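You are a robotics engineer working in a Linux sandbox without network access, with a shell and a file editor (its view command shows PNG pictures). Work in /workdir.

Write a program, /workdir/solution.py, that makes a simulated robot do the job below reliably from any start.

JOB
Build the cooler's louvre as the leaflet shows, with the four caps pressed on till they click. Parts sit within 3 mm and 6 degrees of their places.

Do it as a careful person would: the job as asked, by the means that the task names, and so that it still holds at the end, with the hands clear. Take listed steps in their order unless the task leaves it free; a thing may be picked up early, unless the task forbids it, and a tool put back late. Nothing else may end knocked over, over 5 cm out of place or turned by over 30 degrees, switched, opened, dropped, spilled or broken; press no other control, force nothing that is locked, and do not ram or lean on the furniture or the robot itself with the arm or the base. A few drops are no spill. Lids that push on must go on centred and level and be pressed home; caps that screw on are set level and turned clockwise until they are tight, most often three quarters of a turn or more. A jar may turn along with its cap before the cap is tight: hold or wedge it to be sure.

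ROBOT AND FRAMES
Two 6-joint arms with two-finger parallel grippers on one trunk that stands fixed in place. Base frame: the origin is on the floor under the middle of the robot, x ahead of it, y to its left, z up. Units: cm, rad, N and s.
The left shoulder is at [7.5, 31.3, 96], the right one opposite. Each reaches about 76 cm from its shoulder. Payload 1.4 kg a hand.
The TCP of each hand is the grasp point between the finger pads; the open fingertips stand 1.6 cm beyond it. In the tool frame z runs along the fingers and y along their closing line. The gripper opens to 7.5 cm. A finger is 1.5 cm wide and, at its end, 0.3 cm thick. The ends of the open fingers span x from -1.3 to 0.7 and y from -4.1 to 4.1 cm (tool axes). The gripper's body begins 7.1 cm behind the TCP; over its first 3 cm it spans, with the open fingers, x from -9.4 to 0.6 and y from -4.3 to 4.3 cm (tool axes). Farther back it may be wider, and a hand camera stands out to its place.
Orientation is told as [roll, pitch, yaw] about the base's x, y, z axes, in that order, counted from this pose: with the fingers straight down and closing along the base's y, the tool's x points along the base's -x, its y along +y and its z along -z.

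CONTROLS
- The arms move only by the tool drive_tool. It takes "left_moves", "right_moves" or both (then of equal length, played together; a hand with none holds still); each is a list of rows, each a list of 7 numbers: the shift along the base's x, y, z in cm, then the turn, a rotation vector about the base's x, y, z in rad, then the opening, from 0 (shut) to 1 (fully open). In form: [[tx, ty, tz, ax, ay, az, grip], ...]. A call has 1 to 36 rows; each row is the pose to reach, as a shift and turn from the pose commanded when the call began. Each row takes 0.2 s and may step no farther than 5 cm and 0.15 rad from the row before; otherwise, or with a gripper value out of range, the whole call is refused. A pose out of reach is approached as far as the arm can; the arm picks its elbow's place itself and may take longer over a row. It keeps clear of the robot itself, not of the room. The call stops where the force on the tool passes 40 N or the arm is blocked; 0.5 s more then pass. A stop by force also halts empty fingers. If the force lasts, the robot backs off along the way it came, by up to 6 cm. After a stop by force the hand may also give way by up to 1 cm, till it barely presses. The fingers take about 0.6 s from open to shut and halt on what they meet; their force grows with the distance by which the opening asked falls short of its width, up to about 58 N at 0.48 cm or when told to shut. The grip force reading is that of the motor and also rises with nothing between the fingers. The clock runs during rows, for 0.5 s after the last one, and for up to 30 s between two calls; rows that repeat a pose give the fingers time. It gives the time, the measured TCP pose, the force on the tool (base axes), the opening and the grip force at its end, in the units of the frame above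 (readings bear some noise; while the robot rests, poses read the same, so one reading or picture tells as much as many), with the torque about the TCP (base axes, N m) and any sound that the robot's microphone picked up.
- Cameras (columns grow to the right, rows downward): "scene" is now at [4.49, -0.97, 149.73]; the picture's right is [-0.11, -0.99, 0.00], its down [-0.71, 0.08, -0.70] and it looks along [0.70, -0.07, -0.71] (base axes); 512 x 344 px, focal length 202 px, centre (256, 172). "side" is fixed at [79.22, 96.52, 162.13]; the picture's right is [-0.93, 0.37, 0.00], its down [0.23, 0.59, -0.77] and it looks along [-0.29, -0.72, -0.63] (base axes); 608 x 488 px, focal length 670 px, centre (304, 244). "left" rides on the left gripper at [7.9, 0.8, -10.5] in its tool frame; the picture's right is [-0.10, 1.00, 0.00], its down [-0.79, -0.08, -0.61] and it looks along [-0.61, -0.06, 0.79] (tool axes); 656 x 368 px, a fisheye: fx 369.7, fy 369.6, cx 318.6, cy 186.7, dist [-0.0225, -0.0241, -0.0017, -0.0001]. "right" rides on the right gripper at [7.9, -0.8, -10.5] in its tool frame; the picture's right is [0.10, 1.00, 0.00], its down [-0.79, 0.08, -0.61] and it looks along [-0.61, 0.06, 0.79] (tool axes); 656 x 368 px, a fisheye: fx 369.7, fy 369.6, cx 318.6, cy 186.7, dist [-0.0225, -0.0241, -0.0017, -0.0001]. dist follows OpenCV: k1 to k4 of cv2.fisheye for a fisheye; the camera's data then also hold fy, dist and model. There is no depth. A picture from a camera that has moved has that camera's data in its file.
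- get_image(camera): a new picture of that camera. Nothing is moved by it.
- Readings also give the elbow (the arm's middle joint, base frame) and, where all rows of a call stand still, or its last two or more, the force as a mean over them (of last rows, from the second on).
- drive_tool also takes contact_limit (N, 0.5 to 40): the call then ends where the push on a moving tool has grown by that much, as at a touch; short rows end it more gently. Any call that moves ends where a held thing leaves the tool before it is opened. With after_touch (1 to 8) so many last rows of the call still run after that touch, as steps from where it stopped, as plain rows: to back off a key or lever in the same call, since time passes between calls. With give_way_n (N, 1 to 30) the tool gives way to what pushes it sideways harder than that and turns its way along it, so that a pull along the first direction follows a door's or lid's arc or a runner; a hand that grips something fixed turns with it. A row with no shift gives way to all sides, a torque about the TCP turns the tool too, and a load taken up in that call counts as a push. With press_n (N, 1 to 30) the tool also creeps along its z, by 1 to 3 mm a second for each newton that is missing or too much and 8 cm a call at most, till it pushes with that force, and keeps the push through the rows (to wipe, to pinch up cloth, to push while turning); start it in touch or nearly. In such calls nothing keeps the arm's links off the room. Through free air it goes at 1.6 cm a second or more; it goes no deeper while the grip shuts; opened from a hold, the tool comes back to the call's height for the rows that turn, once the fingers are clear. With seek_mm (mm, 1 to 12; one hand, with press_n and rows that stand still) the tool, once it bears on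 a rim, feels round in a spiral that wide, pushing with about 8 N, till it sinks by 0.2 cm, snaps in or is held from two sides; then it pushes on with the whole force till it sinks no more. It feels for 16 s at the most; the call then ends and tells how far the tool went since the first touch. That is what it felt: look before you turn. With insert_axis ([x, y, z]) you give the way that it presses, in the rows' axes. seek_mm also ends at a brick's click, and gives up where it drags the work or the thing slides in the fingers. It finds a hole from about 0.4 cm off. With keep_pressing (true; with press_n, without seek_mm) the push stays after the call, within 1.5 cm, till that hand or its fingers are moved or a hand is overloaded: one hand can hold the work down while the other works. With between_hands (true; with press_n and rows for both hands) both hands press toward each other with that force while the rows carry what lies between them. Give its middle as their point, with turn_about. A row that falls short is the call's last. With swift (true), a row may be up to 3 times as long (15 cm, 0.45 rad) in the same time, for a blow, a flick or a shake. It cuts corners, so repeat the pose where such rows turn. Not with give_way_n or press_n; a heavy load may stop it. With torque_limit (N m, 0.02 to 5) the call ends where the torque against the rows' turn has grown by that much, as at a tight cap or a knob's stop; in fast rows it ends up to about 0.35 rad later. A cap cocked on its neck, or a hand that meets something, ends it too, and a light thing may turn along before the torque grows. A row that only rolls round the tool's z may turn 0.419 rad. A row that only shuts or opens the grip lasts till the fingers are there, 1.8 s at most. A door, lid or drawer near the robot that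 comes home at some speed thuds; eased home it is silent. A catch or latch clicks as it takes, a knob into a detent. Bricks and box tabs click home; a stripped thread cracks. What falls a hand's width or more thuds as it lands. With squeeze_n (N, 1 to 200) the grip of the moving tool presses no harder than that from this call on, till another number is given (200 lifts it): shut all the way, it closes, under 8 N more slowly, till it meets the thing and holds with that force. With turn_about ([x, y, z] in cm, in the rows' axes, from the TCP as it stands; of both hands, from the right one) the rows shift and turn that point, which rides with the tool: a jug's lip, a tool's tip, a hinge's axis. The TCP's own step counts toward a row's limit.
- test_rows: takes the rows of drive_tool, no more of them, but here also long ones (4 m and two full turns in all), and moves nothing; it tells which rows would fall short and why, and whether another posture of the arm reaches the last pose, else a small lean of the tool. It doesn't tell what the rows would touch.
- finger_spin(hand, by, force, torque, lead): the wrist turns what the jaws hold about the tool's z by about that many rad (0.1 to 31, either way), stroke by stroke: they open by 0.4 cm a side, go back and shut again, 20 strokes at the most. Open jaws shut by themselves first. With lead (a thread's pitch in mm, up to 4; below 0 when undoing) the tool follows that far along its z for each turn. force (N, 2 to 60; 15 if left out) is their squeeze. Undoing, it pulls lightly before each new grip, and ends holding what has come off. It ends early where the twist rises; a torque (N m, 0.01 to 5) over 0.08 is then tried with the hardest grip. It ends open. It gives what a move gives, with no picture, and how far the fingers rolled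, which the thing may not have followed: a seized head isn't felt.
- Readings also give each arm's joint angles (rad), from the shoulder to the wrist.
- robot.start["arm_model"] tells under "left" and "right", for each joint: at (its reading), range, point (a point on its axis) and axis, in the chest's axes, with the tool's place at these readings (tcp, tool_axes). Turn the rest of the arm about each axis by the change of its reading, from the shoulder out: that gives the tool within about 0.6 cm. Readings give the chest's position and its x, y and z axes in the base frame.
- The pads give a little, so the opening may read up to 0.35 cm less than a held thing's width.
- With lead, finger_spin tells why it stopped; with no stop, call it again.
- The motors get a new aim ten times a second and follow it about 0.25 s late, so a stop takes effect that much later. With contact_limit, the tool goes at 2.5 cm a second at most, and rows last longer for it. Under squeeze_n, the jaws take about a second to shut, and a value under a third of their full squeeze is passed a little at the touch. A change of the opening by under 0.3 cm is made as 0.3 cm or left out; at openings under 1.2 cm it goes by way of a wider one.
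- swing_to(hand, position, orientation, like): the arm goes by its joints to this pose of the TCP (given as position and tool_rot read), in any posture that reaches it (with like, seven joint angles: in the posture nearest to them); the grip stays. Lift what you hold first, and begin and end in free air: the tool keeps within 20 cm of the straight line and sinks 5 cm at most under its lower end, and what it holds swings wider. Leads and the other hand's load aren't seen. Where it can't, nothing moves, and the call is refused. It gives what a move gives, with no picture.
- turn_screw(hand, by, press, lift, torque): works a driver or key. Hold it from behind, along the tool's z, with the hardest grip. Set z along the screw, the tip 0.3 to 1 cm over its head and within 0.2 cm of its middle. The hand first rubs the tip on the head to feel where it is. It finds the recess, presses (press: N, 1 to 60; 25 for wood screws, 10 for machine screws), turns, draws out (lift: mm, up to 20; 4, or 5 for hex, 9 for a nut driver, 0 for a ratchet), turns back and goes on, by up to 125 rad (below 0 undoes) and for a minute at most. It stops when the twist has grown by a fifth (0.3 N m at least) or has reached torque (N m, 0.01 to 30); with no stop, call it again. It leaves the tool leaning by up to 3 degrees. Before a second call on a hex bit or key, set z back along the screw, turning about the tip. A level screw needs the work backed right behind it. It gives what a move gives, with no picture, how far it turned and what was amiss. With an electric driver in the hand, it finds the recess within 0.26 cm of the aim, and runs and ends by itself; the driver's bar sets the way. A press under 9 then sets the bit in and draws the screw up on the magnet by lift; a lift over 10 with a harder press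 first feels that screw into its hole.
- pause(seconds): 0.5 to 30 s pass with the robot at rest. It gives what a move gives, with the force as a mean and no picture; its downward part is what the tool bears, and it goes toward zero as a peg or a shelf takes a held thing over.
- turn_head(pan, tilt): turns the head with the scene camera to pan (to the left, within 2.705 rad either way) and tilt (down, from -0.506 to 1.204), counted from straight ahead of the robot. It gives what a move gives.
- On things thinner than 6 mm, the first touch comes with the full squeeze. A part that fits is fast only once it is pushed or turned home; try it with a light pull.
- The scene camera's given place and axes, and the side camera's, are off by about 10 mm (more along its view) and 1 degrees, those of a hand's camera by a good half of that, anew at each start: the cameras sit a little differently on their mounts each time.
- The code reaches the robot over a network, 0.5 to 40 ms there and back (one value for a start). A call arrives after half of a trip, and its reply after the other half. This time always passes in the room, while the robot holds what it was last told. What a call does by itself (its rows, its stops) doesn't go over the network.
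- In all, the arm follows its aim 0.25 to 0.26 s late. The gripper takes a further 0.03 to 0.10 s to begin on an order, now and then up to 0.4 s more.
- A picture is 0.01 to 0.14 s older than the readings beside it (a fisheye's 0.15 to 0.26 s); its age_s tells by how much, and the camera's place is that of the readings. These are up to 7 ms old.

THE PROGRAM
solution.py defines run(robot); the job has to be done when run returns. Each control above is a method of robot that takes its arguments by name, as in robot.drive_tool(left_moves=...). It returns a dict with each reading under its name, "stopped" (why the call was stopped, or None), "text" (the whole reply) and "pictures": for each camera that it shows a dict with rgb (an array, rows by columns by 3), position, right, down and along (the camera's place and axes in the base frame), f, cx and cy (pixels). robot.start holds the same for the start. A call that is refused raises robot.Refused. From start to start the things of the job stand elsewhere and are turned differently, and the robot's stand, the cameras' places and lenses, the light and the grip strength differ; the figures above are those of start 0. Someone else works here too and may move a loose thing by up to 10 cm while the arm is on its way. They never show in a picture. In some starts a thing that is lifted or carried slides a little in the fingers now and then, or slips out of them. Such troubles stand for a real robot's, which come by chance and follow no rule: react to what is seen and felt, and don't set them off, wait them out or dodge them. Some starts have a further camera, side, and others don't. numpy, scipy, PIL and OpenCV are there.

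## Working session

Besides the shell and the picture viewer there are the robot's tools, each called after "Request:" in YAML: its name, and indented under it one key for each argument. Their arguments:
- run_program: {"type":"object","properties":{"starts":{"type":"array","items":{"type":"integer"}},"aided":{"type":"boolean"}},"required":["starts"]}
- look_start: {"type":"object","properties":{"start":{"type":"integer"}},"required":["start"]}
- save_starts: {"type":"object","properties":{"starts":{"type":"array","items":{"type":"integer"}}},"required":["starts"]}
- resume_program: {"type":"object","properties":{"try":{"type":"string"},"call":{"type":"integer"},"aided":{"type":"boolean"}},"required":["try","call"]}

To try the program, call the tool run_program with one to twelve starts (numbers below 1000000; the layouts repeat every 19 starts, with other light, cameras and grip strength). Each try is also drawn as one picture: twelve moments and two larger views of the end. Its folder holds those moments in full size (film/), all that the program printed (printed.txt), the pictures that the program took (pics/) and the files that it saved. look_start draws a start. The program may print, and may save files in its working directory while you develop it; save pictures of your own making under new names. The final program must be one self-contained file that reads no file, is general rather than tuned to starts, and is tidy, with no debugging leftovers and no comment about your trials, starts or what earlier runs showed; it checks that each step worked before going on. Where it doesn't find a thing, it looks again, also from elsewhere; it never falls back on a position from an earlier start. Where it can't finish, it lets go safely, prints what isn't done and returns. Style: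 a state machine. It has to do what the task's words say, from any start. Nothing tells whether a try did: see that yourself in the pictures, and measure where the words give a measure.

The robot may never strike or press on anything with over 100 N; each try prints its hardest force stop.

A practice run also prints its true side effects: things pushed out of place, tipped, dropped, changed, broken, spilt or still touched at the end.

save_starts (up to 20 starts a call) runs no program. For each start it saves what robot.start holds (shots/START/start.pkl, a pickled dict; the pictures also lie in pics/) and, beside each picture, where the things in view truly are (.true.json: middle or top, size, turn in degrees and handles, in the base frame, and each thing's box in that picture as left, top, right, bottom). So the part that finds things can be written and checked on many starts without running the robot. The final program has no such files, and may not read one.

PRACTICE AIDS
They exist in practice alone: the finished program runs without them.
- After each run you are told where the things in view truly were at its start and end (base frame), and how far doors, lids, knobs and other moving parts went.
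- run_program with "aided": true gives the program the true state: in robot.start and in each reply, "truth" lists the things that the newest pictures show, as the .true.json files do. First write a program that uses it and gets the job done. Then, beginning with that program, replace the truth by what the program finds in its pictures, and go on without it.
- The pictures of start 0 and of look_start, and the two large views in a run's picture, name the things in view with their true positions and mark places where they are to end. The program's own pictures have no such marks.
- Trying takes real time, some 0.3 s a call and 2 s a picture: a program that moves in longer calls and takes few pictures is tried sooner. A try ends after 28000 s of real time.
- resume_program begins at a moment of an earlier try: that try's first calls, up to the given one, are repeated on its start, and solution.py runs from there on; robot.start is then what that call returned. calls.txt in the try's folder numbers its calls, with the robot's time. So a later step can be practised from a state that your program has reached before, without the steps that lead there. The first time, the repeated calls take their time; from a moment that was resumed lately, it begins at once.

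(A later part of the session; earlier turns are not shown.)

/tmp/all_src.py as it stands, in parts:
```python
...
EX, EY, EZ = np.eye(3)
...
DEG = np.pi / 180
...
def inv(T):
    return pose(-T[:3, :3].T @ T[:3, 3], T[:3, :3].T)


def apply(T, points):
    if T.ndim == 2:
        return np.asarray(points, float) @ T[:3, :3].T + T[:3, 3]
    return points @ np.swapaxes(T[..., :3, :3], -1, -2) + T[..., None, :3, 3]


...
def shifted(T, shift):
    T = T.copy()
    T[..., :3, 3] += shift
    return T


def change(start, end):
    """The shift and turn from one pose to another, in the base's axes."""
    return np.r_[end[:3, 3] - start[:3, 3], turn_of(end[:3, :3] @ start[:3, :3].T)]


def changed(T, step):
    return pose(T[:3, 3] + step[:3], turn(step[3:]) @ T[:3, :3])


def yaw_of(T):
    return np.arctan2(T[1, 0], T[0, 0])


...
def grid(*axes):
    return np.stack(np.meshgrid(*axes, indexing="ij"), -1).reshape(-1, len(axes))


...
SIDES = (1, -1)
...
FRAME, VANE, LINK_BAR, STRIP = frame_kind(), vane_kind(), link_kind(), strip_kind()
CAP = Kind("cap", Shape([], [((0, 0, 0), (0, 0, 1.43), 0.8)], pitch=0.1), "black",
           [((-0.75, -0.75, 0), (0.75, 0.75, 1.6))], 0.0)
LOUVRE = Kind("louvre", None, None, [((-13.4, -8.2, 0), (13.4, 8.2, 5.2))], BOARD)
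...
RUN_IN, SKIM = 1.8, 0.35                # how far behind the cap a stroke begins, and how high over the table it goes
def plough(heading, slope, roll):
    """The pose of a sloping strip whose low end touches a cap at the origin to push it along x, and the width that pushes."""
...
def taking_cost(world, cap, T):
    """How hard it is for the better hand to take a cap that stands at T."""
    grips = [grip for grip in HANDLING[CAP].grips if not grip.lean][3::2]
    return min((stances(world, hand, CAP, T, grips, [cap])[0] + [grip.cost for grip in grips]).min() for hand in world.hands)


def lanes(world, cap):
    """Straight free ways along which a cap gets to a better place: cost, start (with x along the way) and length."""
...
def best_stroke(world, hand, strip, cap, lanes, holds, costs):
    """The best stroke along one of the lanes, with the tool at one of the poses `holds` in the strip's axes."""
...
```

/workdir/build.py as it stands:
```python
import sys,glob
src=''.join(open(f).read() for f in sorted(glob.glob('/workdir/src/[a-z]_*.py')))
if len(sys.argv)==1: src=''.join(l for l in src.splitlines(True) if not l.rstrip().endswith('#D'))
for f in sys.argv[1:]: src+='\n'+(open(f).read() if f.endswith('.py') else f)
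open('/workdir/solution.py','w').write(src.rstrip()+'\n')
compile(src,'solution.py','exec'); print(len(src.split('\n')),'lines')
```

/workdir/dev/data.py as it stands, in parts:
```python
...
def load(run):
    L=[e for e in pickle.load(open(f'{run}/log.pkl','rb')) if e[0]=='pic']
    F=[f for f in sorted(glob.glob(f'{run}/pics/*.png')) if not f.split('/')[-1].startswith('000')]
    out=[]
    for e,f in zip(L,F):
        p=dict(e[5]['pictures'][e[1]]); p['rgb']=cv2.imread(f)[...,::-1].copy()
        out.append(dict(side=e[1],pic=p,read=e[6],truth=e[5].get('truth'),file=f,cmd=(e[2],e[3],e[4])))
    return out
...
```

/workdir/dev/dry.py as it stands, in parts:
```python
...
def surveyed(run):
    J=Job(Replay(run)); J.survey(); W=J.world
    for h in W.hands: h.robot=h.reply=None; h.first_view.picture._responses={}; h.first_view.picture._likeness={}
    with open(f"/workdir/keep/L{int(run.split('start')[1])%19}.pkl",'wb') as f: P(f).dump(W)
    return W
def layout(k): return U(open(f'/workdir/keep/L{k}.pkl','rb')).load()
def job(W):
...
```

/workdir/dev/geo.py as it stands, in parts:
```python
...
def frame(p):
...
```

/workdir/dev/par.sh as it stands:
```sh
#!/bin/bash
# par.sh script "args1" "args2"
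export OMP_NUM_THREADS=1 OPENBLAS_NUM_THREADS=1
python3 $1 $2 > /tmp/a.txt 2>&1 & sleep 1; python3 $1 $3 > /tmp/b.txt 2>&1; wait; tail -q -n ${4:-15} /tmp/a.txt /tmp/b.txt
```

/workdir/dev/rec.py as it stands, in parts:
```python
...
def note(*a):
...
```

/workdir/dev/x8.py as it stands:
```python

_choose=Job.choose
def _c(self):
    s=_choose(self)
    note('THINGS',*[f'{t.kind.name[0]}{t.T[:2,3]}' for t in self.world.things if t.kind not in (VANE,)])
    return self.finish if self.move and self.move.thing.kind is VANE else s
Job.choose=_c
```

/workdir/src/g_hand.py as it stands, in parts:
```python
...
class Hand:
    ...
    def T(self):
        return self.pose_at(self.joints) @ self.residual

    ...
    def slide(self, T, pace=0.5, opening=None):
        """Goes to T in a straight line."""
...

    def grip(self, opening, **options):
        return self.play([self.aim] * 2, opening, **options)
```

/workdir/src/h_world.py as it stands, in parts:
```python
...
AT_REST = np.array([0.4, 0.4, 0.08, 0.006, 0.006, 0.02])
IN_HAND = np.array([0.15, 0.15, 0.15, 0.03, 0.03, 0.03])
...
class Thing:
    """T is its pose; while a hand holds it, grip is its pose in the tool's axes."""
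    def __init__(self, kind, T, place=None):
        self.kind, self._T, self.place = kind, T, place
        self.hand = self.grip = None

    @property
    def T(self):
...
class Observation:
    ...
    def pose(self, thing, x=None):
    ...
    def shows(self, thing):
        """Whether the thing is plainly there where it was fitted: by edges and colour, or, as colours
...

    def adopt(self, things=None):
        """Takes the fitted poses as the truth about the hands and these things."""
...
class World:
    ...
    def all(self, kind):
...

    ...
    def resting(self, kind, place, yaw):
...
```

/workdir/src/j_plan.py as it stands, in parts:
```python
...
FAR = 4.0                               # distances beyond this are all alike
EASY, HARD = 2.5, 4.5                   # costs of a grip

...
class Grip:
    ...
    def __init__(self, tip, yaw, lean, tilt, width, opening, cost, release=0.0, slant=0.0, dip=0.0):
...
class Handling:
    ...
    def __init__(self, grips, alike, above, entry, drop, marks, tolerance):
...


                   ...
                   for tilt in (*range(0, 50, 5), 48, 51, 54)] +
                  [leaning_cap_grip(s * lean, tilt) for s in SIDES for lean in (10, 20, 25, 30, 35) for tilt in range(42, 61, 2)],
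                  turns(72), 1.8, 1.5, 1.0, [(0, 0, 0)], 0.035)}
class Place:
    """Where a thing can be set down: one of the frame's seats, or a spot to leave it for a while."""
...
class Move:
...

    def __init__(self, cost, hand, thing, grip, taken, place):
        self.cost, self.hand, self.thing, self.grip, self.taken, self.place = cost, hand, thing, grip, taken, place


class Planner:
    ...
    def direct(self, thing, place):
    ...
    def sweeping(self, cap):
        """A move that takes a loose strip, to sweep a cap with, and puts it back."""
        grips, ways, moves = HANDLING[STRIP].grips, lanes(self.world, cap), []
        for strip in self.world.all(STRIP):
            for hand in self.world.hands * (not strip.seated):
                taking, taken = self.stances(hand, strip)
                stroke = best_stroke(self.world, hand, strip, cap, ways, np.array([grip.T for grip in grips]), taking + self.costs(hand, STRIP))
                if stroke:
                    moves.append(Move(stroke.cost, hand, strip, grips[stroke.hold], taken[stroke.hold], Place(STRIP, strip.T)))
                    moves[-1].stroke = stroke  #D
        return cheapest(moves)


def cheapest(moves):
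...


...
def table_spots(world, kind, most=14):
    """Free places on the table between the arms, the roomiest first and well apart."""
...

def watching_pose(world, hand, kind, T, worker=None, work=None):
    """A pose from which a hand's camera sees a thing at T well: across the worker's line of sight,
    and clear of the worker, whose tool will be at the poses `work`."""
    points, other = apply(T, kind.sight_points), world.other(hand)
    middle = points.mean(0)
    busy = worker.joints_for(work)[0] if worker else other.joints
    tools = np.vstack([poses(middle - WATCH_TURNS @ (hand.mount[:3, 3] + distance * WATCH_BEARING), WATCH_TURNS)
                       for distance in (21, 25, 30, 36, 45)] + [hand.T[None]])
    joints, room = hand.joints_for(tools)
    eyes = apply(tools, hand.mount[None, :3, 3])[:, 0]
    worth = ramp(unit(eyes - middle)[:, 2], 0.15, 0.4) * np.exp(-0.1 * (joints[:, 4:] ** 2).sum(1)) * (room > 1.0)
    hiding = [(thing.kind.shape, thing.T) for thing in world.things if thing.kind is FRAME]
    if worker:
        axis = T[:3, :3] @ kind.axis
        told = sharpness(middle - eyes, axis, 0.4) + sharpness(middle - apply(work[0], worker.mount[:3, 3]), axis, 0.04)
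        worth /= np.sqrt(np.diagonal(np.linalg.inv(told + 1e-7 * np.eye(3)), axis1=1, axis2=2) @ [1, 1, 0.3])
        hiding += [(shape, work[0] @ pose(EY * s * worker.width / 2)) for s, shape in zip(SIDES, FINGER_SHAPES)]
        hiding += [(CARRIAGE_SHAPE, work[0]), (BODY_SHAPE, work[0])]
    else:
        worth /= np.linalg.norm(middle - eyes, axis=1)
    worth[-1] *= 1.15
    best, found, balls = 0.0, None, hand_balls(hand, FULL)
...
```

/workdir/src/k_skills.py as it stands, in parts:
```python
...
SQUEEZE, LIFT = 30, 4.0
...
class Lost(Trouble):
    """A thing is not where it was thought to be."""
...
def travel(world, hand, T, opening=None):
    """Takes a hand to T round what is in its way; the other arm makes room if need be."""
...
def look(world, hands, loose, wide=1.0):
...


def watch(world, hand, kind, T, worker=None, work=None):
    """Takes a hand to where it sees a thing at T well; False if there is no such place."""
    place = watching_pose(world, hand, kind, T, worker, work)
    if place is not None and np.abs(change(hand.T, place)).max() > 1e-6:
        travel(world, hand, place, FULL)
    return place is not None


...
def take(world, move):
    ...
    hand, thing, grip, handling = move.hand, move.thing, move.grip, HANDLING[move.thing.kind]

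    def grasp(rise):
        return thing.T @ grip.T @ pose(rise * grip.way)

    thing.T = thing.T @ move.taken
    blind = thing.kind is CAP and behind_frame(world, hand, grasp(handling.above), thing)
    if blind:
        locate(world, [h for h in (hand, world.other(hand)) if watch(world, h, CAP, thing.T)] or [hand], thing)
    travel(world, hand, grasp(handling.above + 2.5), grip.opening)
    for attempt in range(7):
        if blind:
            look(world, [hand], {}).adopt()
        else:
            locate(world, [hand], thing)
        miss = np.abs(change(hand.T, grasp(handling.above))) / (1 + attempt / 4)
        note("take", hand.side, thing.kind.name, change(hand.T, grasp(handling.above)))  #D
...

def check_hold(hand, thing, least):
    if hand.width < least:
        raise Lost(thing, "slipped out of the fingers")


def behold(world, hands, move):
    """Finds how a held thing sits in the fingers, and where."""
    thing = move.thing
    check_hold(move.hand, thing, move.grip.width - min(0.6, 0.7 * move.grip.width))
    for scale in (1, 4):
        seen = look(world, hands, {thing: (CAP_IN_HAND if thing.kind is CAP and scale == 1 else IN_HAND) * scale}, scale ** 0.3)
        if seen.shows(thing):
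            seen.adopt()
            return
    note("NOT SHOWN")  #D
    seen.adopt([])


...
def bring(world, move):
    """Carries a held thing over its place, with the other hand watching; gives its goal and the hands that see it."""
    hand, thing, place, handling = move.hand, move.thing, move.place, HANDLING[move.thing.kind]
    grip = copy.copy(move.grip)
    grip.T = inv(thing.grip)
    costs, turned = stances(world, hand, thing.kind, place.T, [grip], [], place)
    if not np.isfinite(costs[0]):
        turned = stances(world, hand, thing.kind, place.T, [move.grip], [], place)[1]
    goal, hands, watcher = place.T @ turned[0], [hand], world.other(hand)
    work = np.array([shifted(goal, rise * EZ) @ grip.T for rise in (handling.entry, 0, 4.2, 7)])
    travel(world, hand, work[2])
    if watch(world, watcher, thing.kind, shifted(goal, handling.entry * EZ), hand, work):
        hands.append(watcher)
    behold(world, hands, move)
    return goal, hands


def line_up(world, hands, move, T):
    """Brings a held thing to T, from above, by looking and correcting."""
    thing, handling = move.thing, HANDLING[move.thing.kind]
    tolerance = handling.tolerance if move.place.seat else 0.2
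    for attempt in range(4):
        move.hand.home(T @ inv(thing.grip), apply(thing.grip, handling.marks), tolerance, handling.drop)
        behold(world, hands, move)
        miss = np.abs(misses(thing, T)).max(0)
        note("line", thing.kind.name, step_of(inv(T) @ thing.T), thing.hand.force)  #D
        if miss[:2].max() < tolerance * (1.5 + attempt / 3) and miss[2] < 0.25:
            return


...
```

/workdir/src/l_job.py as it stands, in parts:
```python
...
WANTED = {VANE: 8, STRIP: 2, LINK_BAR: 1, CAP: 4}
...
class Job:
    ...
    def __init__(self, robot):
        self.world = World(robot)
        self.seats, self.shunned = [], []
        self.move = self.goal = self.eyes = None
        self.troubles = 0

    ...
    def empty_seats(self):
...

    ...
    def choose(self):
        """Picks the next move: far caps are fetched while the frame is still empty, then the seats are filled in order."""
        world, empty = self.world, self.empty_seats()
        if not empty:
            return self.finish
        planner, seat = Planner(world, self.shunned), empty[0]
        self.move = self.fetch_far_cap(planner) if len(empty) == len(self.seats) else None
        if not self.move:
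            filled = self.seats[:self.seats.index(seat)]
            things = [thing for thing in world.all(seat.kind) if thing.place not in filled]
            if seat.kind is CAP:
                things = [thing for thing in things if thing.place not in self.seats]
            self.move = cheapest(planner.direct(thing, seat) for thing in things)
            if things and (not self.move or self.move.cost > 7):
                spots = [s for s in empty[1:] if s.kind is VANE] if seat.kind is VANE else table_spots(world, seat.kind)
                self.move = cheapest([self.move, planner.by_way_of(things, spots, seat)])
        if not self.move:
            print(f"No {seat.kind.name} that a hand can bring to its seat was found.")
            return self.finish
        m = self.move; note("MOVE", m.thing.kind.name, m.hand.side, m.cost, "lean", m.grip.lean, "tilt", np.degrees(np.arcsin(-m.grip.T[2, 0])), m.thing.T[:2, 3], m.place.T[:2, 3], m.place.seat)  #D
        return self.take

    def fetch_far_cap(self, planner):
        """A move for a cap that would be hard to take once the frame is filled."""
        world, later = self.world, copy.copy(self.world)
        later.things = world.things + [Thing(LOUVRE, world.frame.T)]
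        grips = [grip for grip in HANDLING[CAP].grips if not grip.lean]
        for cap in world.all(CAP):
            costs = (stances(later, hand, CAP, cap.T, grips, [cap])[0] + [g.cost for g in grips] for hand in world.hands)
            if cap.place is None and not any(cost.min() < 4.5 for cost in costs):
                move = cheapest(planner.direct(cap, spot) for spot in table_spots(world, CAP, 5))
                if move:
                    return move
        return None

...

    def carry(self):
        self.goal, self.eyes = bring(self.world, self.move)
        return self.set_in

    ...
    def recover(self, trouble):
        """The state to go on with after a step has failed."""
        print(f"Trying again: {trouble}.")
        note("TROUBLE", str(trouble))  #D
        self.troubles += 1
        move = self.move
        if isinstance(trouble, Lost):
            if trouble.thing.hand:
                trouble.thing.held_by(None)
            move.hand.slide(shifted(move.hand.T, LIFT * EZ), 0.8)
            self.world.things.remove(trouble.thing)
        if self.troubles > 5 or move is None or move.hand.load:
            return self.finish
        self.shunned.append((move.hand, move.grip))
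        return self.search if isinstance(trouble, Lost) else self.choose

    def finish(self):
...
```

View /tmp/m.png

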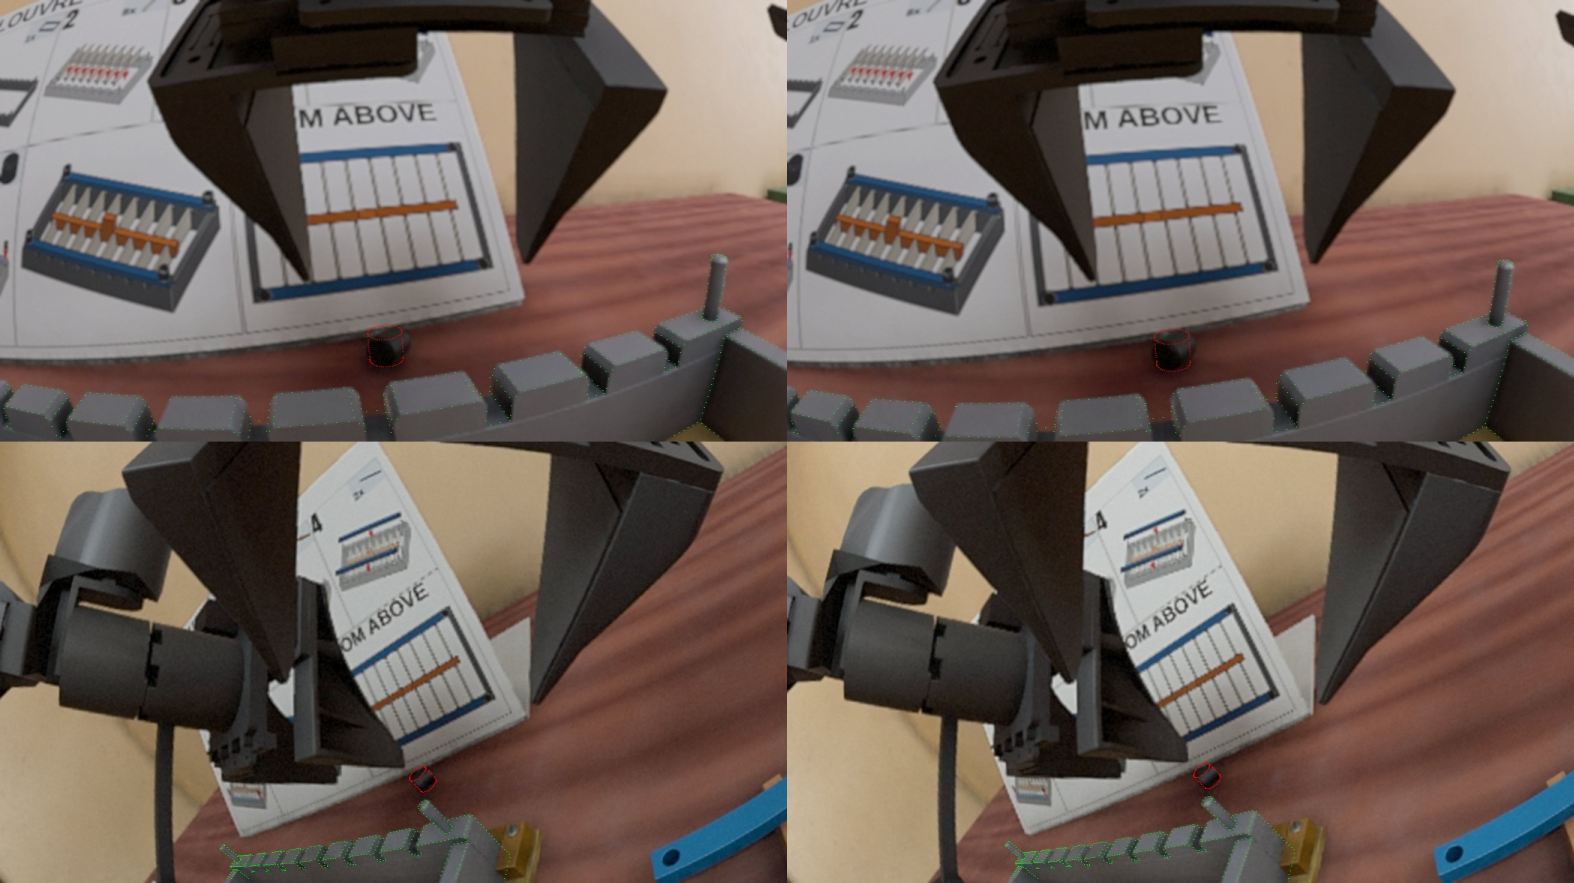

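```bash
cd /workdir/dev && python3 - <<'E'
from sub import *
sub('src/g_hand.py','''    def grip(self, opening''','''    def follow(self, T):
        """Goes straight to T in short steps, each allowing for the lag that the last one left; False if it is held up."""
        start, step = self.T, change(self.T, T)
        count = int(np.linalg.norm(step[:3]) / 0.7) + 1
        for k in range(1, count + 1):
            if not self.slide(changed(start, step * k / count), 0.3) or np.linalg.norm(change(self.read, self.aim)[:3]) > 2.5:
                return False
            self.lag = change(self.read, self.aim)
        return True

    def grip(self, opening''')
sub('src/j_plan.py','''def watching_pose(world, hand, kind, T, worker=None, work=None):
    """A pose from which a hand's camera sees a thing at T well: across the worker's line of sight,
    and clear of the worker, whose tool will be at the poses `work`."""
    points, other = apply(T, kind.sight_points), world.other(hand)
    middle = points.mean(0)
''','''def watching_pose(world, hand, points, work=None, screens=()):
    """A pose from which a hand's camera sees the points well, past the screens (shape and pose). If the other hand
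    is to carry its load through the poses `work`: across that hand's line of sight, and clear of it."""
    middle, other = points.mean(0), world.other(hand)
    worker = work is not None and other
''')
sub('src/j_plan.py','(21, 25, 30, 36, 45)','(21, 25, 30, 36, 45, 55)')
sub('src/j_plan.py','''    hiding = [(thing.kind.shape, thing.T) for thing in world.things if thing.kind is FRAME]
''','''    hiding = [(FRAME.shape, world.frame.T), *screens]
''')
sub('src/j_plan.py','axis = T[:3, :3] @ kind.axis','axis = (work[0] @ worker.load.grip)[:3, :3] @ worker.load.kind.axis')
sub('src/j_plan.py','for lean in (10, 20, 25, 30, 35)','for lean in (10, 20)')
sub('src/k_skills.py','''def watch(world, hand, kind, T, worker=None, work=None):
    """Takes a hand to where it sees a thing at T well; False if there is no such place."""
    place = watching_pose(world, hand, kind, T, worker, work)
''','''def watch(world, hand, points, work=None, screens=()):
    """Takes a hand to where it sees the points well; False if there is no such place."""
    place = watching_pose(world, hand, points, work, screens)
''')
sub('src/k_skills.py','watch(world, h, CAP, thing.T)','watch(world, h, apply(thing.T, CAP.hull))')
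sub('src/k_skills.py','watch(world, watcher, thing.kind, shifted(goal, handling.entry * EZ), hand, work)','watch(world, watcher, apply(goal, thing.kind.sight_points) + handling.entry * EZ, work)')
sub('src/k_skills.py','''def line_up(''','''def sweep(world, move, stroke):
    """Pushes a cap along its lane with the end of the held strip, and looks after each stage whether it came along."""
    hand, strip, cap, along = move.hand, move.thing, stroke.cap, stroke.lane[:3, 0]

    def strip_at(ahead, rise=0.0):
        return pose(cap.T[:3, 3] + ahead * along + rise * EZ, stroke.lane[:3, :3]) @ stroke.plough

    def go(ahead, rise=0.0):
        return hand.follow(strip_at(ahead, rise) @ inv(strip.grip))

    def sees_cap(doubt):
        check_hold(move)
        seen = look(world, hands, {strip: IN_HAND, cap: AT_REST * [doubt, doubt, 1, 1, 1, 1]}, 1.5)
        seen.adopt([thing for thing in (strip, cap) if seen.shows(thing)])
        cap.T = world.resting(CAP, cap.T[:3, 3], 0.0)
        note("sweep cap", apply(inv(stroke.lane), cap.T[:3, 3]), seen.shows(cap), "tip", apply(inv(stroke.lane) @ strip.T @ inv(stroke.plough), np.zeros(3)), seen.shows(strip), hand.force)  #D
        return seen.shows(cap)

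    lag, hands, watcher = hand.lag, [hand], world.other(hand)
    strips = np.array([strip_at(ahead, rise) for rise in (0, LIFT) for ahead in (-RUN_IN, stroke.length)])
    travel(world, hand, strips[2] @ inv(strip.grip))
    points = np.vstack([apply(stroke.lane, grid(np.linspace(0, stroke.length, 4), SIDES, [0.3, 1.5])),
                        *(apply(T, STRIP.shape.core[::3]) for T in strips[:2])])
    if watch(world, watcher, points[points[:, 2] < world.table + 7], strips @ inv(strip.grip)):
        hands.append(watcher)
    for rise in (1.5, 0.0):
        sees_cap(1)
        go(-RUN_IN, rise)
    sees_cap(1)
    for stage in range(int(stroke.length / 2.5) + 2):
        ahead = min(stroke.length - (cap.T - stroke.lane)[:3, 3] @ along, 2.5)
        if ahead < 0.4 or not go(ahead):
            break
        cap.T = expected = shifted(cap.T, ahead * along)
        if sees_cap(2.5) and np.linalg.norm((cap.T - expected)[:3, 3]) > 1.0:
            break
    hand.follow(shifted(hand.T, 0.3 * EZ - 0.6 * along))
    hand.lag = lag
    hand.slide(shifted(hand.T, LIFT * EZ), 0.8)
    if not (sees_cap(1) or sees_cap(4)) and watcher in hands:
        raise Lost(cap, "is not where it was swept to")


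def line_up(''')
cut('src/k_skills.py','def check_hold','def behold','''def check_hold(move):
    if move.hand.width < move.grip.width - min(0.6, 0.7 * move.grip.width):
        raise Lost(move.thing, "slipped out of the fingers")


''')
sub('src/k_skills.py','check_hold(move.hand, thing, move.grip.width - min(0.6, 0.7 * move.grip.width))','check_hold(move)')
sub('src/j_plan.py','''def __init__(self, cost, hand, thing, grip, taken, place):
        self.cost, self.hand, self.thing, self.grip, self.taken, self.place = cost, hand, thing, grip, taken, place
''','''def __init__(self, cost, hand, thing, grip, taken, place, sweeps=False):
        self.cost, self.hand, self.thing, self.grip, self.taken, self.place = cost, hand, thing, grip, taken, place
        self.sweeps = sweeps
''')
sub('src/j_plan.py','Place(STRIP, strip.T)))','Place(STRIP, strip.T), True))')
cut('src/l_job.py','    def fetch_far_cap','    def carry','''    def awkward_caps(self):
        """The loose caps that would be hard to take once the other parts are in the frame, with their costs as things stand."""
        world, later = self.world, copy.copy(self.world)
        caps = [cap for cap in world.all(CAP) if cap.place is None]
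        for _ in range(2):
            later.things = [t for t in world.things if t.kind not in WANTED] + caps + [Thing(LOUVRE, world.frame.T)]
            caps = [cap for cap in caps if taking_cost(later, cap, cap.T) > EASY]
        return sorted(((taking_cost(world, cap, cap.T) + 1.5 * cap.misses, cap) for cap in caps), key=lambda pair: pair[0])

    def fetching(self, planner):
        """A move that brings an awkward cap to a better place."""
        for cost, cap in self.awkward_caps():
            move = planner.sweeping(cap) if cost > HARD and self.strokes < 14 else None
            move = move or cheapest(planner.direct(cap, spot) for spot in table_spots(self.world, CAP, 5))
            if move:
                return move
        return None

    def take(self):
        take(self.world, self.move)
        return self.sweep if self.move.sweeps else self.carry

    def sweep(self):
        """With a strip in hand, sweeps a cap that no hand can take well."""
        world, move = self.world, self.move
        self.strokes += 1
        for cost, cap in self.awkward_caps():
            if cost > HARD and self.strokes < 16:
                stroke = best_stroke(world, move.hand, move.thing, cap, lanes(world, cap), inv(move.thing.grip)[None], np.zeros(1))
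                if stroke:
                    note("STROKE", cost, cap.T[:2, 3], stroke.cost, yaw_of(stroke.lane) / DEG, stroke.length, np.degrees(np.arcsin(abs(stroke.plough[2, 0]))))  #D
                    cap.misses = 0
                    sweep(world, move, stroke)
                    return self.sweep
        return self.carry

''')
sub('src/l_job.py','self.fetch_far_cap(planner) if len(empty) == len(self.seats) else None','self.fetching(planner) if seat.kind is not CAP else None')
sub('src/l_job.py','far caps are fetched while the frame is still empty','awkward caps are fetched early')
sub('src/l_job.py','self.troubles = 0','self.troubles = self.strokes = 0')
sub('src/l_job.py','''        self.shunned.append((move.hand, move.grip))
''','''        self.shunned.append((move.hand, move.grip))
        move.thing.misses += 1
''')
sub('src/h_world.py','''        self.hand = self.grip = None
''','''        self.hand = self.grip = None
        self.misses = 0
''')
E
cat > dry2.py <<'E'
from dry import *
for a in sys.argv[1:]:
    W=surveyed(a) if 'start' in a else layout(a); t0=time.time(); J=job(W); J.strokes=0; out=[]
    for t in W.things: t.misses=0
    if a=='7':
        c=W.all(CAP)[-1]; p=apply(inv(W.frame.T),c.T[:3,3]); p[1]=11.2*np.sign(p[1]); c.T[:3,3]=apply(W.frame.T,p)
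    if a=='0': W.all(CAP)[-1].T[:2,3]=(46.9,-13.3)
    import core
    def sw(world,move,s): s.cap.T=shifted(s.cap.T,s.length*s.lane[:3,0]); out.append(f'~{s.cost:.1f}/{s.length}')
    core.sweep=sw
    for k in range(30):
        if J.choose()!=J.take: break
        m=J.move; out.append(f"{m.thing.kind.name[0]}{m.hand.side[0].upper()}{m.cost:.1f}"+(f"/{m.grip.lean}" if m.grip.lean else '')+('' if m.place.seat else f"({m.thing.T[0,3]:.0f},{m.thing.T[1,3]:.0f})>"))
        if m.sweeps:
            m.thing.hand=m.hand; m.thing.grip=inv(m.grip.T)
            while J.sweep()==J.sweep: pass
            m.thing.hand=None
        m.thing.T=m.place.T; m.thing.place=m.place
    print(a,len(W.all(CAP)),*out,'LEFT',len(J.empty_seats()),round(time.time()-t0),flush=True)
E
./par.sh dry2.py "0 1 2 4 5 6 7" "10 11 12 13 17 18 3"
```

```text
0 4 kR12.2/35(56,-32)> ~9.4/3.0 vL2.6 vL1.5 vL1.3 vL1.0 vL0.8 vL0.6 vL0.6 vL0.6 lR1.5 kR4.9/-35 kR4.4/-35 cL2.1 cR1.2 cR1.5 cR1.6 LEFT 0 31
1 4 kR6.3(59,-23)> ~4.9/3.0 ~9.0/6.0 vL0.6 vL0.5 vL0.5 vL0.5 vL0.5 vL0.5 vL0.5 vL0.5 lL1.7 kR6.1/-35 kR4.5/-35 cL0.9 cR1.5 cR1.4 cR1.6 LEFT 0 40
2 4 vR3.7 vL1.6 vL1.4 vL1.2 vL0.9 vL0.7 vL0.5 vL0.5 lR1.2 kR4.8/-35 kR4.6/-35 cR2.2 cR1.8 cR2.0 cR1.9 LEFT 0 19
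4 4 cL2.7(65,-3)> vL0.7 vL0.5 vL0.5 vL0.5 vL0.5 vL0.5 vL0.5 vL0.5 lR1.9 kR5.1/-35 kR2.4 cL0.9 cL0.6 cR1.1 cR1.6 LEFT 0 33
5 4 vR0.5 vR0.5 vR0.6 vR0.6 vR0.8 vR0.9 vR1.1 vL1.4 lR1.2 kR4.2/35 kR5.0/35 cR0.7 cR0.6 cR0.9 cR1.9 LEFT 0 12
6 4 kR7.4(57,-38)> ~5.6/7.5 ~5.3/4.5 vL7.0 vL1.7 vL1.4 vL1.0 vL0.8 vL0.5 vL0.5 vL0.5 lR1.2 kR4.6/35 kR4.0 cL1.5 cR1.4 cR1.4 cR1.5 LEFT 0 30
7 4 kR6.7(46,-36)> ~6.0/7.5 ~7.6/7.5 vL6.3 vL1.6 vL1.4 vL1.1 vL0.9 vL0.8 vL0.7 vL0.5 lR1.4 kR4.7/35 kR2.0 cR1.1 cR4.9(65,-22)> cL1.4 cR1.2 cR1.5 LEFT 0 71
10 4 kR10.1/-35(60,-40)> ~6.9/6.0 cR2.7(70,-10)> vR1.7 vR1.5 vR1.7 vL1.6 vL1.4 vL1.2 vL1.0 vL0.9 lR1.2 kR4.5/-35 kR4.5/-35 cL1.6 cR0.9 cR1.1 cR0.6 LEFT 0 30
11 4 kR8.1(53,-34)> ~6.9/9.0 vL2.3 vL1.3 vL1.0 vL0.8 vL0.5 vL0.5 vL0.5 vL0.5 lR1.5 kR5.2/35 kR4.6/-35 cL1.0 cR1.1 cR1.4 cR1.6 LEFT 0 27
12 4 cR1.8(68,-13)> vL1.5 vL1.1 vL0.9 vL0.7 vL0.5 vL0.5 vL0.5 vL0.5 lR1.2 kR4.4/-35 kR2.1 cL1.0 cR1.1 cR0.9 cR1.2 LEFT 0 22
13 4 kR8.0(52,-26)> ~6.3/4.5 cL2.1(70,9)> vL1.2 vL0.9 vL0.7 vL0.5 vL0.5 vL0.5 vL0.5 vL0.5 lR1.7 kR5.2/-35 kR2.4 cL1.0 cL0.6 cR1.2 cR0.7 LEFT 0 34
17 4 kR9.5(60,-31)> ~7.7/4.5 ~5.7/4.5 cR3.7(72,-8)> vL4.2 vL1.6 vL1.3 vL1.0 vL0.8 vL0.6 vL0.5 vL0.5 lR1.6 kR5.0/-35 kR4.4/-35 cL1.2 cR1.1 cR1.6 cR1.8 LEFT 0 28
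18 4 cR4.5(69,-6)> vR1.0 vR1.5 vR2.2 vL2.9 vL1.6 vL1.3 vL1.1 vL0.9 lR1.0 kR4.5/-35 kR3.4 cR1.5 cR0.7 cR0.9 cR1.0 LEFT 0 18
3 4 vL3.3 vR0.1 vL3.3 vR0.1 vL3.3 vR0.1 vL3.3 vR0.2 vL2.3 vL1.7 vL1.5 vL1.3 lR1.0 kR4.5/-35 kR4.8/-35 cR1.4 cR0.6 cR0.8 cR0.9 LEFT 0 19
```

```bash
cd /workdir/dev && python3 - <<'E'
from sub import *
cut('src/l_job.py','    def awkward_caps','    def take(self)','''    def awkward_caps(self, limit):
        """The loose caps whose grip would cost more than that once the other parts are in the frame,
        each with its cost as things stand, the cheapest first."""
        world, later = self.world, copy.copy(self.world)
        caps = [cap for cap in world.all(CAP) if cap.place is None]
        for _ in range(2):
            later.things = [t for t in world.things if t.kind not in WANTED] + caps + [Thing(LOUVRE, world.frame.T)]
            caps = [cap for cap in caps if taking_cost(later, cap, cap.T) + 1.5 * cap.misses > limit]
        return sorted(((taking_cost(world, cap, cap.T) + 1.5 * cap.misses, cap) for cap in caps), key=lambda pair: pair[0])

    def fetching(self, planner):
        """A move that brings an awkward cap to a better place: by hand if that is safe, else with a strip."""
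        def by_hand(cap):
            return cheapest(planner.direct(cap, spot) for spot in table_spots(self.world, CAP, 5))

        awkward = self.awkward_caps(EASY)
        move = by_hand(awkward[0][1]) if awkward and awkward[0][0] <= HARD else None
        for _, cap in self.awkward_caps(HARD) if awkward and not move else []:
            move = move or (self.strokes < 14 and planner.sweeping(cap)) or by_hand(cap)
        return move

''')
sub('src/l_job.py','''self.awkward_caps():
            if cost > HARD and''','''self.awkward_caps(HARD):
            if cost > HARD and''')
sub('src/j_plan.py','EASY, HARD = 2.5, 4.5 ','EASY, HARD = 2.5, 4.0 ')
E
./par.sh dry2.py "0 17" "18 10"; cd ..; python3 build.py dev/x8.py dev/rec.py
```

```text
0 4 kR12.2/35(56,-32)> ~9.4/3.0 vL2.6 vL1.5 vL1.3 vL1.0 vL0.8 vL0.6 vL0.6 vL0.6 lR1.5 kR4.9/-35 kR4.4/-35 cL2.1 cR1.2 cR1.5 cR1.6 LEFT 0 32
17 4 kR9.5(60,-31)> ~7.7/4.5 ~5.7/4.5 cR3.7(72,-8)> vL4.2 vL1.6 vL1.3 vL1.0 vL0.8 vL0.6 vL0.5 vL0.5 lR1.6 kR5.0/-35 kR4.4/-35 cL1.2 cR1.1 cR1.6 cR1.8 LEFT 0 27
18 4 kR7.6(51,-44)> ~6.9/6.0 cR1.9(70,-12)> vR1.0 vR1.5 vR2.2 vL2.9 vL1.6 vL1.3 vL1.1 vL0.9 lR1.0 kR4.5/-35 kR3.4 cR1.5 cR0.7 cR0.9 cR1.0 LEFT 0 29
10 4 kR10.1/-35(60,-40)> ~6.9/6.0 cR2.7(70,-10)> vR1.7 vR1.5 vR1.7 vL1.6 vL1.4 vL1.2 vL1.0 vL0.9 lR1.2 kR4.5/-35 kR4.5/-35 cL1.6 cR0.9 cR1.1 cR0.6 LEFT 0 27
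2196 lines
```

Request:
run_program:
  starts: [77,82,83,86,87,89]

```text
start 77: the program ran to its end; ended at 229 s after 135 calls; force stops 0; side effects: none; picture: runs/021_start77/film.png
truly, at the start (base frame, cm): vane middle [45.8, 55.8, 76.9], turned -88.0 degrees; vane middle [45.9, 53.0, 76.9], turned -88.0 degrees; vane middle [46.0, 50.2, 76.9], turned -88.0 degrees; vane middle [46.1, 47.4, 76.9], turned -88.0 degrees; vane middle [46.2, 44.6, 76.9], turned -88.0 degrees; vane middle [46.3, 41.8, 76.9], turned -88.0 degrees; vane middle [46.4, 39.0, 76.9], turned -88.0 degrees; vane middle [46.5, 36.2, 76.9], turned -88.0 degrees; link bar middle [44.0, -16.2, 76.7], turned -107.0 degrees; keeper strip middle [56.6, -23.9, 76.3], turned -76.0 degrees; keeper strip middle [61.9, -22.6, 76.3], turned -76.0 degrees; press cap middle [37.3, -19.5, 75.4], turned -93.0 degrees; press cap middle [74.3, -11.1, 75.4], turned -155.0 degrees; press cap middle [69.4, -29.4, 75.4], turned -170.0 degrees; vane stand middle [46.2, 46.0, 75.4], turned -88.0 degrees; strip rest middle [59.2, -23.2, 75.2], turned -76.0 degrees
truly, at the end (base frame, cm): vane middle [45.8, 55.8, 76.9], turned -88.0 degrees; vane middle [45.9, 53.0, 76.9], turned -88.0 degrees; vane middle [46.0, 50.2, 76.9], turned -88.0 degrees; vane middle [46.1, 47.4, 76.9], turned -88.0 degrees; vane middle [46.2, 44.6, 76.9], turned -88.0 degrees; vane middle [46.3, 41.8, 76.9], turned -88.0 degrees; vane middle [46.4, 39.0, 76.9], turned -88.0 degrees; vane middle [46.5, 36.2, 76.9], turned -88.0 degrees; link bar middle [44.0, -16.2, 76.7], turned -107.0 degrees; keeper strip middle [56.7, -23.9, 76.3], turned -76.0 degrees; keeper strip middle [61.9, -22.6, 76.3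], turned -76.0 degrees; press cap middle [37.3, -19.5, 75.4], turned -93.0 degrees; press cap middle [70.8, -13.8, 75.4], turned -157.0 degrees; press cap middle [69.4, -29.4, 75.4], turned -170.0 degrees; press cap middle [65.5, -5.1, 75.4], turned 83.0 degrees; strip rest middle [59.2, -23.2, 75.2], turned -76.0 degrees
Not done: 8 x vane, 1 x link bar, 2 x keeper strip, 4 x cap

start 82: the program ran to its end; ended at 174 s after 102 calls; force stops 0; side effects: louvre strip is still touched; picture: runs/021_start82/film.png
truly, at the start (base frame, cm): vane middle [54.4, 38.4, 76.0], turned -89.0 degrees; vane middle [54.5, 35.6, 76.0], turned -89.0 degrees; vane middle [54.5, 32.8, 76.0], turned -89.0 degrees; vane middle [54.6, 30.0, 76.0], turned -89.0 degrees; vane middle [54.6, 27.2, 76.0], turned -89.0 degrees; vane middle [54.7, 24.4, 76.0], turned -89.0 degrees; vane middle [54.7, 21.6, 76.0], turned -89.0 degrees; vane middle [54.8, 18.8, 76.0], turned -89.0 degrees; link bar middle [43.3, -45.7, 75.8], turned -96.0 degrees; keeper strip middle [56.5, -38.1, 75.4], turned -74.0 degrees; keeper strip middle [61.7, -36.6, 75.4], turned -74.0 degrees; press cap middle [78.2, -32.8, 74.5], turned -69.0 degrees; press cap middle [45.0, -24.0, 74.5], turned 11.0 degrees; press cap middle [68.2, -52.6, 74.5], turned 122.0 degrees; strip rest middle [59.1, -37.4, 74.3], turned -74.0 degrees; vane stand middle [54.6, 28.6, 74.5], turned -89.0 degrees
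truly, at the end (base frame, cm): vane middle [54.4, 38.4, 76.0], turned -89.0 degrees; vane middle [54.5, 35.6, 76.0], turned -89.0 degrees; vane middle [54.5, 32.8, 76.0], turned -89.0 degrees; vane middle [54.6, 30.0, 76.0], turned -89.0 degrees; vane middle [54.6, 27.2, 76.0], turned -89.0 degrees; vane middle [54.7, 24.4, 76.0], turned -89.0 degrees; vane middle [54.7, 21.6, 76.0], turned -89.0 degrees; vane middle [54.8, 18.8, 76.0], turned -89.0 degrees; link bar middle [43.3, -45.7, 75.8], turned -96.0 degrees; keeper strip middle [72.2, -27.0, 91.5], turned 69.0 degrees; keeper strip middle [61.7, -36.6, 75.4], turned -74.0 degrees; press cap middle [71.5, -35.0, 74.5], turned -61.0 degrees; press cap middle [68.2, -52.6, 74.5], turned 122.0 degrees; strip rest middle [59.1, -37.4, 74.3], turned -74.0 degrees; louvre frame middle [56.0, -3.6, 77.4], turned -87.0 degrees; louvre leaflet middle [76.7, 4.2, 87.0], turned -85.0 degrees
Trying again: the cap is not where it was swept to.
Not done: 8 x vane, 1 x link bar, 2 x keeper strip, 4 x cap

start 83: the program ran to its end; ended at 279 s after 129 calls; force stops 0; side effects: none; picture: runs/021_start83/film.png
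truly, at the start (base frame, cm): vane middle [56.7, 39.5, 77.3], turned -98.0 degrees; vane middle [56.3, 36.7, 77.3], turned -98.0 degrees; vane middle [56.0, 34.0, 77.3], turned -98.0 degrees; vane middle [55.6, 31.2, 77.3], turned -98.0 degrees; vane middle [55.2, 28.4, 77.3], turned -98.0 degrees; vane middle [54.8, 25.7, 77.3], turned -98.0 degrees; vane middle [54.4, 22.9, 77.3], turned -98.0 degrees; vane middle [54.0, 20.1, 77.3], turned -98.0 degrees; link bar middle [41.2, -32.6, 77.1], turned -97.0 degrees; keeper strip middle [49.8, -36.6, 76.7], turned -71.0 degrees; keeper strip middle [54.9, -34.8, 76.7], turned -71.0 degrees; press cap middle [68.9, -35.4, 75.8], turned -121.0 degrees; press cap middle [61.3, -51.8, 75.8], turned 52.0 degrees; press cap middle [78.4, -43.4, 75.8], turned -166.0 degrees; strip rest middle [52.3, -35.7, 75.6], turned -71.0 degrees; vane stand middle [55.4, 29.8, 75.7], turned -98.0 degrees
truly, at the end (base frame, cm): vane middle [54.0, 20.1, 77.3], turned -98.0 degrees; link bar middle [41.2, -32.6, 77.1], turned -97.0 degrees; keeper strip middle [49.6, -36.5, 76.7], turned -71.0 degrees; keeper strip middle [54.9, -34.8, 76.7], turned -71.0 degrees; press cap middle [68.9, -35.4, 75.8], turned -121.0 degrees; press cap middle [67.9, -15.8, 75.8], turned 166.0 degrees; press cap middle [61.3, -51.8, 75.8], turned 52.0 degrees; press cap middle [72.3, -39.6, 75.8], turned -156.0 degrees; strip rest middle [52.3, -35.7, 75.6], turned -71.0 degrees; vane stand middle [55.4, 29.8, 75.7], turned -98.0 degrees
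Not done: 8 x vane, 1 x link bar, 2 x keeper strip, 4 x cap

start 86: the program ran to its end; ended at 502 s after 240 calls; force stops 0; side effects: none; picture: runs/021_start86/film.png
truly, at the start (base frame, cm): vane middle [48.6, 33.1, 76.7], turned -66.0 degrees; vane middle [49.7, 30.6, 76.7], turned -66.0 degrees; vane middle [50.8, 28.0, 76.7], turned -66.0 degrees; vane middle [52.0, 25.4, 76.7], turned -66.0 degrees; vane middle [53.1, 22.9, 76.7], turned -66.0 degrees; vane middle [54.2, 20.3, 76.7], turned -66.0 degrees; vane middle [55.3, 17.7, 76.7], turned -66.0 degrees; vane middle [56.4, 15.2, 76.7], turned -66.0 degrees; link bar middle [44.5, -33.0, 76.5], turned -82.0 degrees; keeper strip middle [62.9, -40.0, 76.1], turned -99.0 degrees; keeper strip middle [68.2, -40.9, 76.1], turned -99.0 degrees; press cap middle [74.2, -4.1, 75.2], turned 94.0 degrees; press cap middle [39.4, -28.1, 75.2], turned 94.0 degrees; press cap middle [56.3, -36.5, 75.2], turned 146.0 degrees; press cap middle [45.2, -51.0, 75.2], turned -179.0 degrees; vane stand middle [52.5, 24.1, 75.1], turned -66.0 degrees
truly, at the end (base frame, cm): vane middle [48.6, 33.1, 76.7], turned -66.0 degrees; vane middle [49.7, 30.6, 76.7], turned -66.0 degrees; vane middle [50.8, 28.0, 76.7], turned -66.0 degrees; vane middle [52.0, 25.4, 76.7], turned -66.0 degrees; vane middle [53.1, 22.9, 76.7], turned -66.0 degrees; vane middle [54.2, 20.3, 76.7], turned -66.0 degrees; vane middle [55.3, 17.7, 76.7], turned -66.0 degrees; vane middle [56.4, 15.2, 76.7], turned -66.0 degrees; link bar middle [44.5, -33.0, 76.5], turned -82.0 degrees; keeper strip middle [62.8, -39.7, 76.1], turned -99.0 degrees; keeper strip middle [68.2, -40.9, 76.1], turned -99.0 degrees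; press cap middle [42.4, 11.8, 75.2], turned 162.0 degrees; press cap middle [39.4, -28.1, 75.2], turned 94.0 degrees; press cap middle [56.3, -36.5, 75.2], turned 146.0 degrees; vane stand middle [52.5, 24.1, 75.1], turned -66.0 degrees; strip rest middle [65.6, -40.5, 75.0], turned -99.0 degrees
Trying again: the fingers can't get at the cap.
Not done: 8 x vane, 1 x link bar, 2 x keeper strip, 4 x cap

start 87: the program ran to its end; ended at 168 s after 90 calls; force stops 0; side effects: none; picture: runs/021_start87/film.png
truly, at the start (base frame, cm): vane middle [50.5, 43.1, 76.0], turned -84.0 degrees; vane middle [50.8, 40.3, 76.0], turned -84.0 degrees; vane middle [51.1, 37.6, 76.0], turned -84.0 degrees; vane middle [51.4, 34.8, 76.0], turned -84.0 degrees; vane middle [51.7, 32.0, 76.0], turned -84.0 degrees; vane middle [52.0, 29.2, 76.0], turned -84.0 degrees; vane middle [52.3, 26.4, 76.0], turned -84.0 degrees; vane middle [52.6, 23.6, 76.0], turned -84.0 degrees; link bar middle [46.2, -25.8, 75.8], turned 99.0 degrees; keeper strip middle [56.2, -34.1, 75.4], turned -85.0 degrees; keeper strip middle [61.6, -33.6, 75.4], turned -85.0 degrees; press cap middle [42.7, 3.4, 74.5], turned 2.0 degrees; press cap middle [69.8, -31.1, 74.5], turned -112.0 degrees; press cap middle [72.4, -5.1, 74.5], turned -78.0 degrees; vane stand middle [51.5, 33.4, 74.4], turned -84.0 degrees; strip rest middle [58.9, -33.9, 74.3], turned -85.0 degrees
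truly, at the end (base frame, cm): vane middle [52.0, 29.2, 76.0], turned -84.0 degrees; vane middle [52.3, 26.4, 76.0], turned -84.0 degrees; vane middle [52.6, 23.6, 76.0], turned -84.0 degrees; link bar middle [46.2, -25.8, 75.8], turned 99.0 degrees; keeper strip middle [56.2, -34.1, 75.4], turned -85.0 degrees; keeper strip middle [61.6, -33.6, 75.4], turned -85.0 degrees; press cap middle [42.7, 3.4, 74.5], turned 2.0 degrees; press cap middle [62.5, -15.7, 74.5], turned -48.0 degrees; press cap middle [69.8, -31.1, 74.5], turned -112.0 degrees; press cap middle [70.6, -13.6, 74.5], turned -77.0 degrees; vane stand middle [51.5, 33.4, 74.4], turned -84.0 degrees; strip rest middle [58.9, -33.9, 74.3], turned -85.0 degrees
Not done: 8 x vane, 1 x link bar, 2 x keeper strip, 4 x cap

start 89: the program ran to its end; ended at 310 s after 136 calls; force stops 0; side effects: none; picture: runs/021_start89/film.png
truly, at the start (base frame, cm): vane middle [55.3, 45.1, 76.3], turned -85.0 degrees; vane middle [55.6, 42.3, 76.3], turned -85.0 degrees; vane middle [55.9, 39.5, 76.3], turned -85.0 degrees; vane middle [56.1, 36.7, 76.3], turned -85.0 degrees; vane middle [56.4, 33.9, 76.3], turned -85.0 degrees; vane middle [56.7, 31.1, 76.3], turned -85.0 degrees; vane middle [57.0, 28.3, 76.3], turned -85.0 degrees; vane middle [57.2, 25.5, 76.3], turned -85.0 degrees; link bar middle [43.3, -38.6, 76.1], turned -78.0 degrees; keeper strip middle [52.2, -27.0, 75.7], turned -93.0 degrees; keeper strip middle [57.6, -27.2, 75.7], turned -93.0 degrees; press cap middle [38.6, -0.1, 74.8], turned -5.0 degrees; press cap middle [38.9, -8.3, 74.8], turned 101.0 degrees; press cap middle [60.9, -42.6, 74.8], turned -101.0 degrees; strip rest middle [54.9, -27.1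, 74.6], turned -93.0 degrees; vane stand middle [56.3, 35.3, 74.7], turned -85.0 degrees
truly, at the end (base frame, cm): vane middle [55.3, 45.1, 76.3], turned -85.0 degrees; vane middle [55.6, 42.3, 76.3], turned -85.0 degrees; vane middle [55.9, 39.5, 76.3], turned -85.0 degrees; vane middle [56.1, 36.7, 76.3], turned -85.0 degrees; vane middle [56.4, 33.9, 76.3], turned -85.0 degrees; vane middle [56.7, 31.1, 76.3], turned -85.0 degrees; vane middle [57.0, 28.3, 76.3], turned -85.0 degrees; vane middle [57.2, 25.5, 76.3], turned -85.0 degrees; link bar middle [43.3, -38.6, 76.1], turned -78.0 degrees; keeper strip middle [51.4, -26.9, 75.7], turned -100.0 degrees; keeper strip middle [57.6, -27.2, 75.7], turned -92.0 degrees; press cap middle [38.6, -0.1, 74.8], turned -5.0 degrees; press cap middle [42.0, -19.5, 74.8], turned -16.0 degrees; press cap middle [38.9, -8.3, 74.8], turned 101.0 degrees; press cap middle [60.9, -42.6, 74.8], turned -101.0 degrees; vane stand middle [56.3, 35.3, 74.7], turned -85.0 degrees
Trying again: the keeper strip slipped out of the fingers.
Not done: 8 x vane, 1 x link bar, 2 x keeper strip, 4 x cap
```

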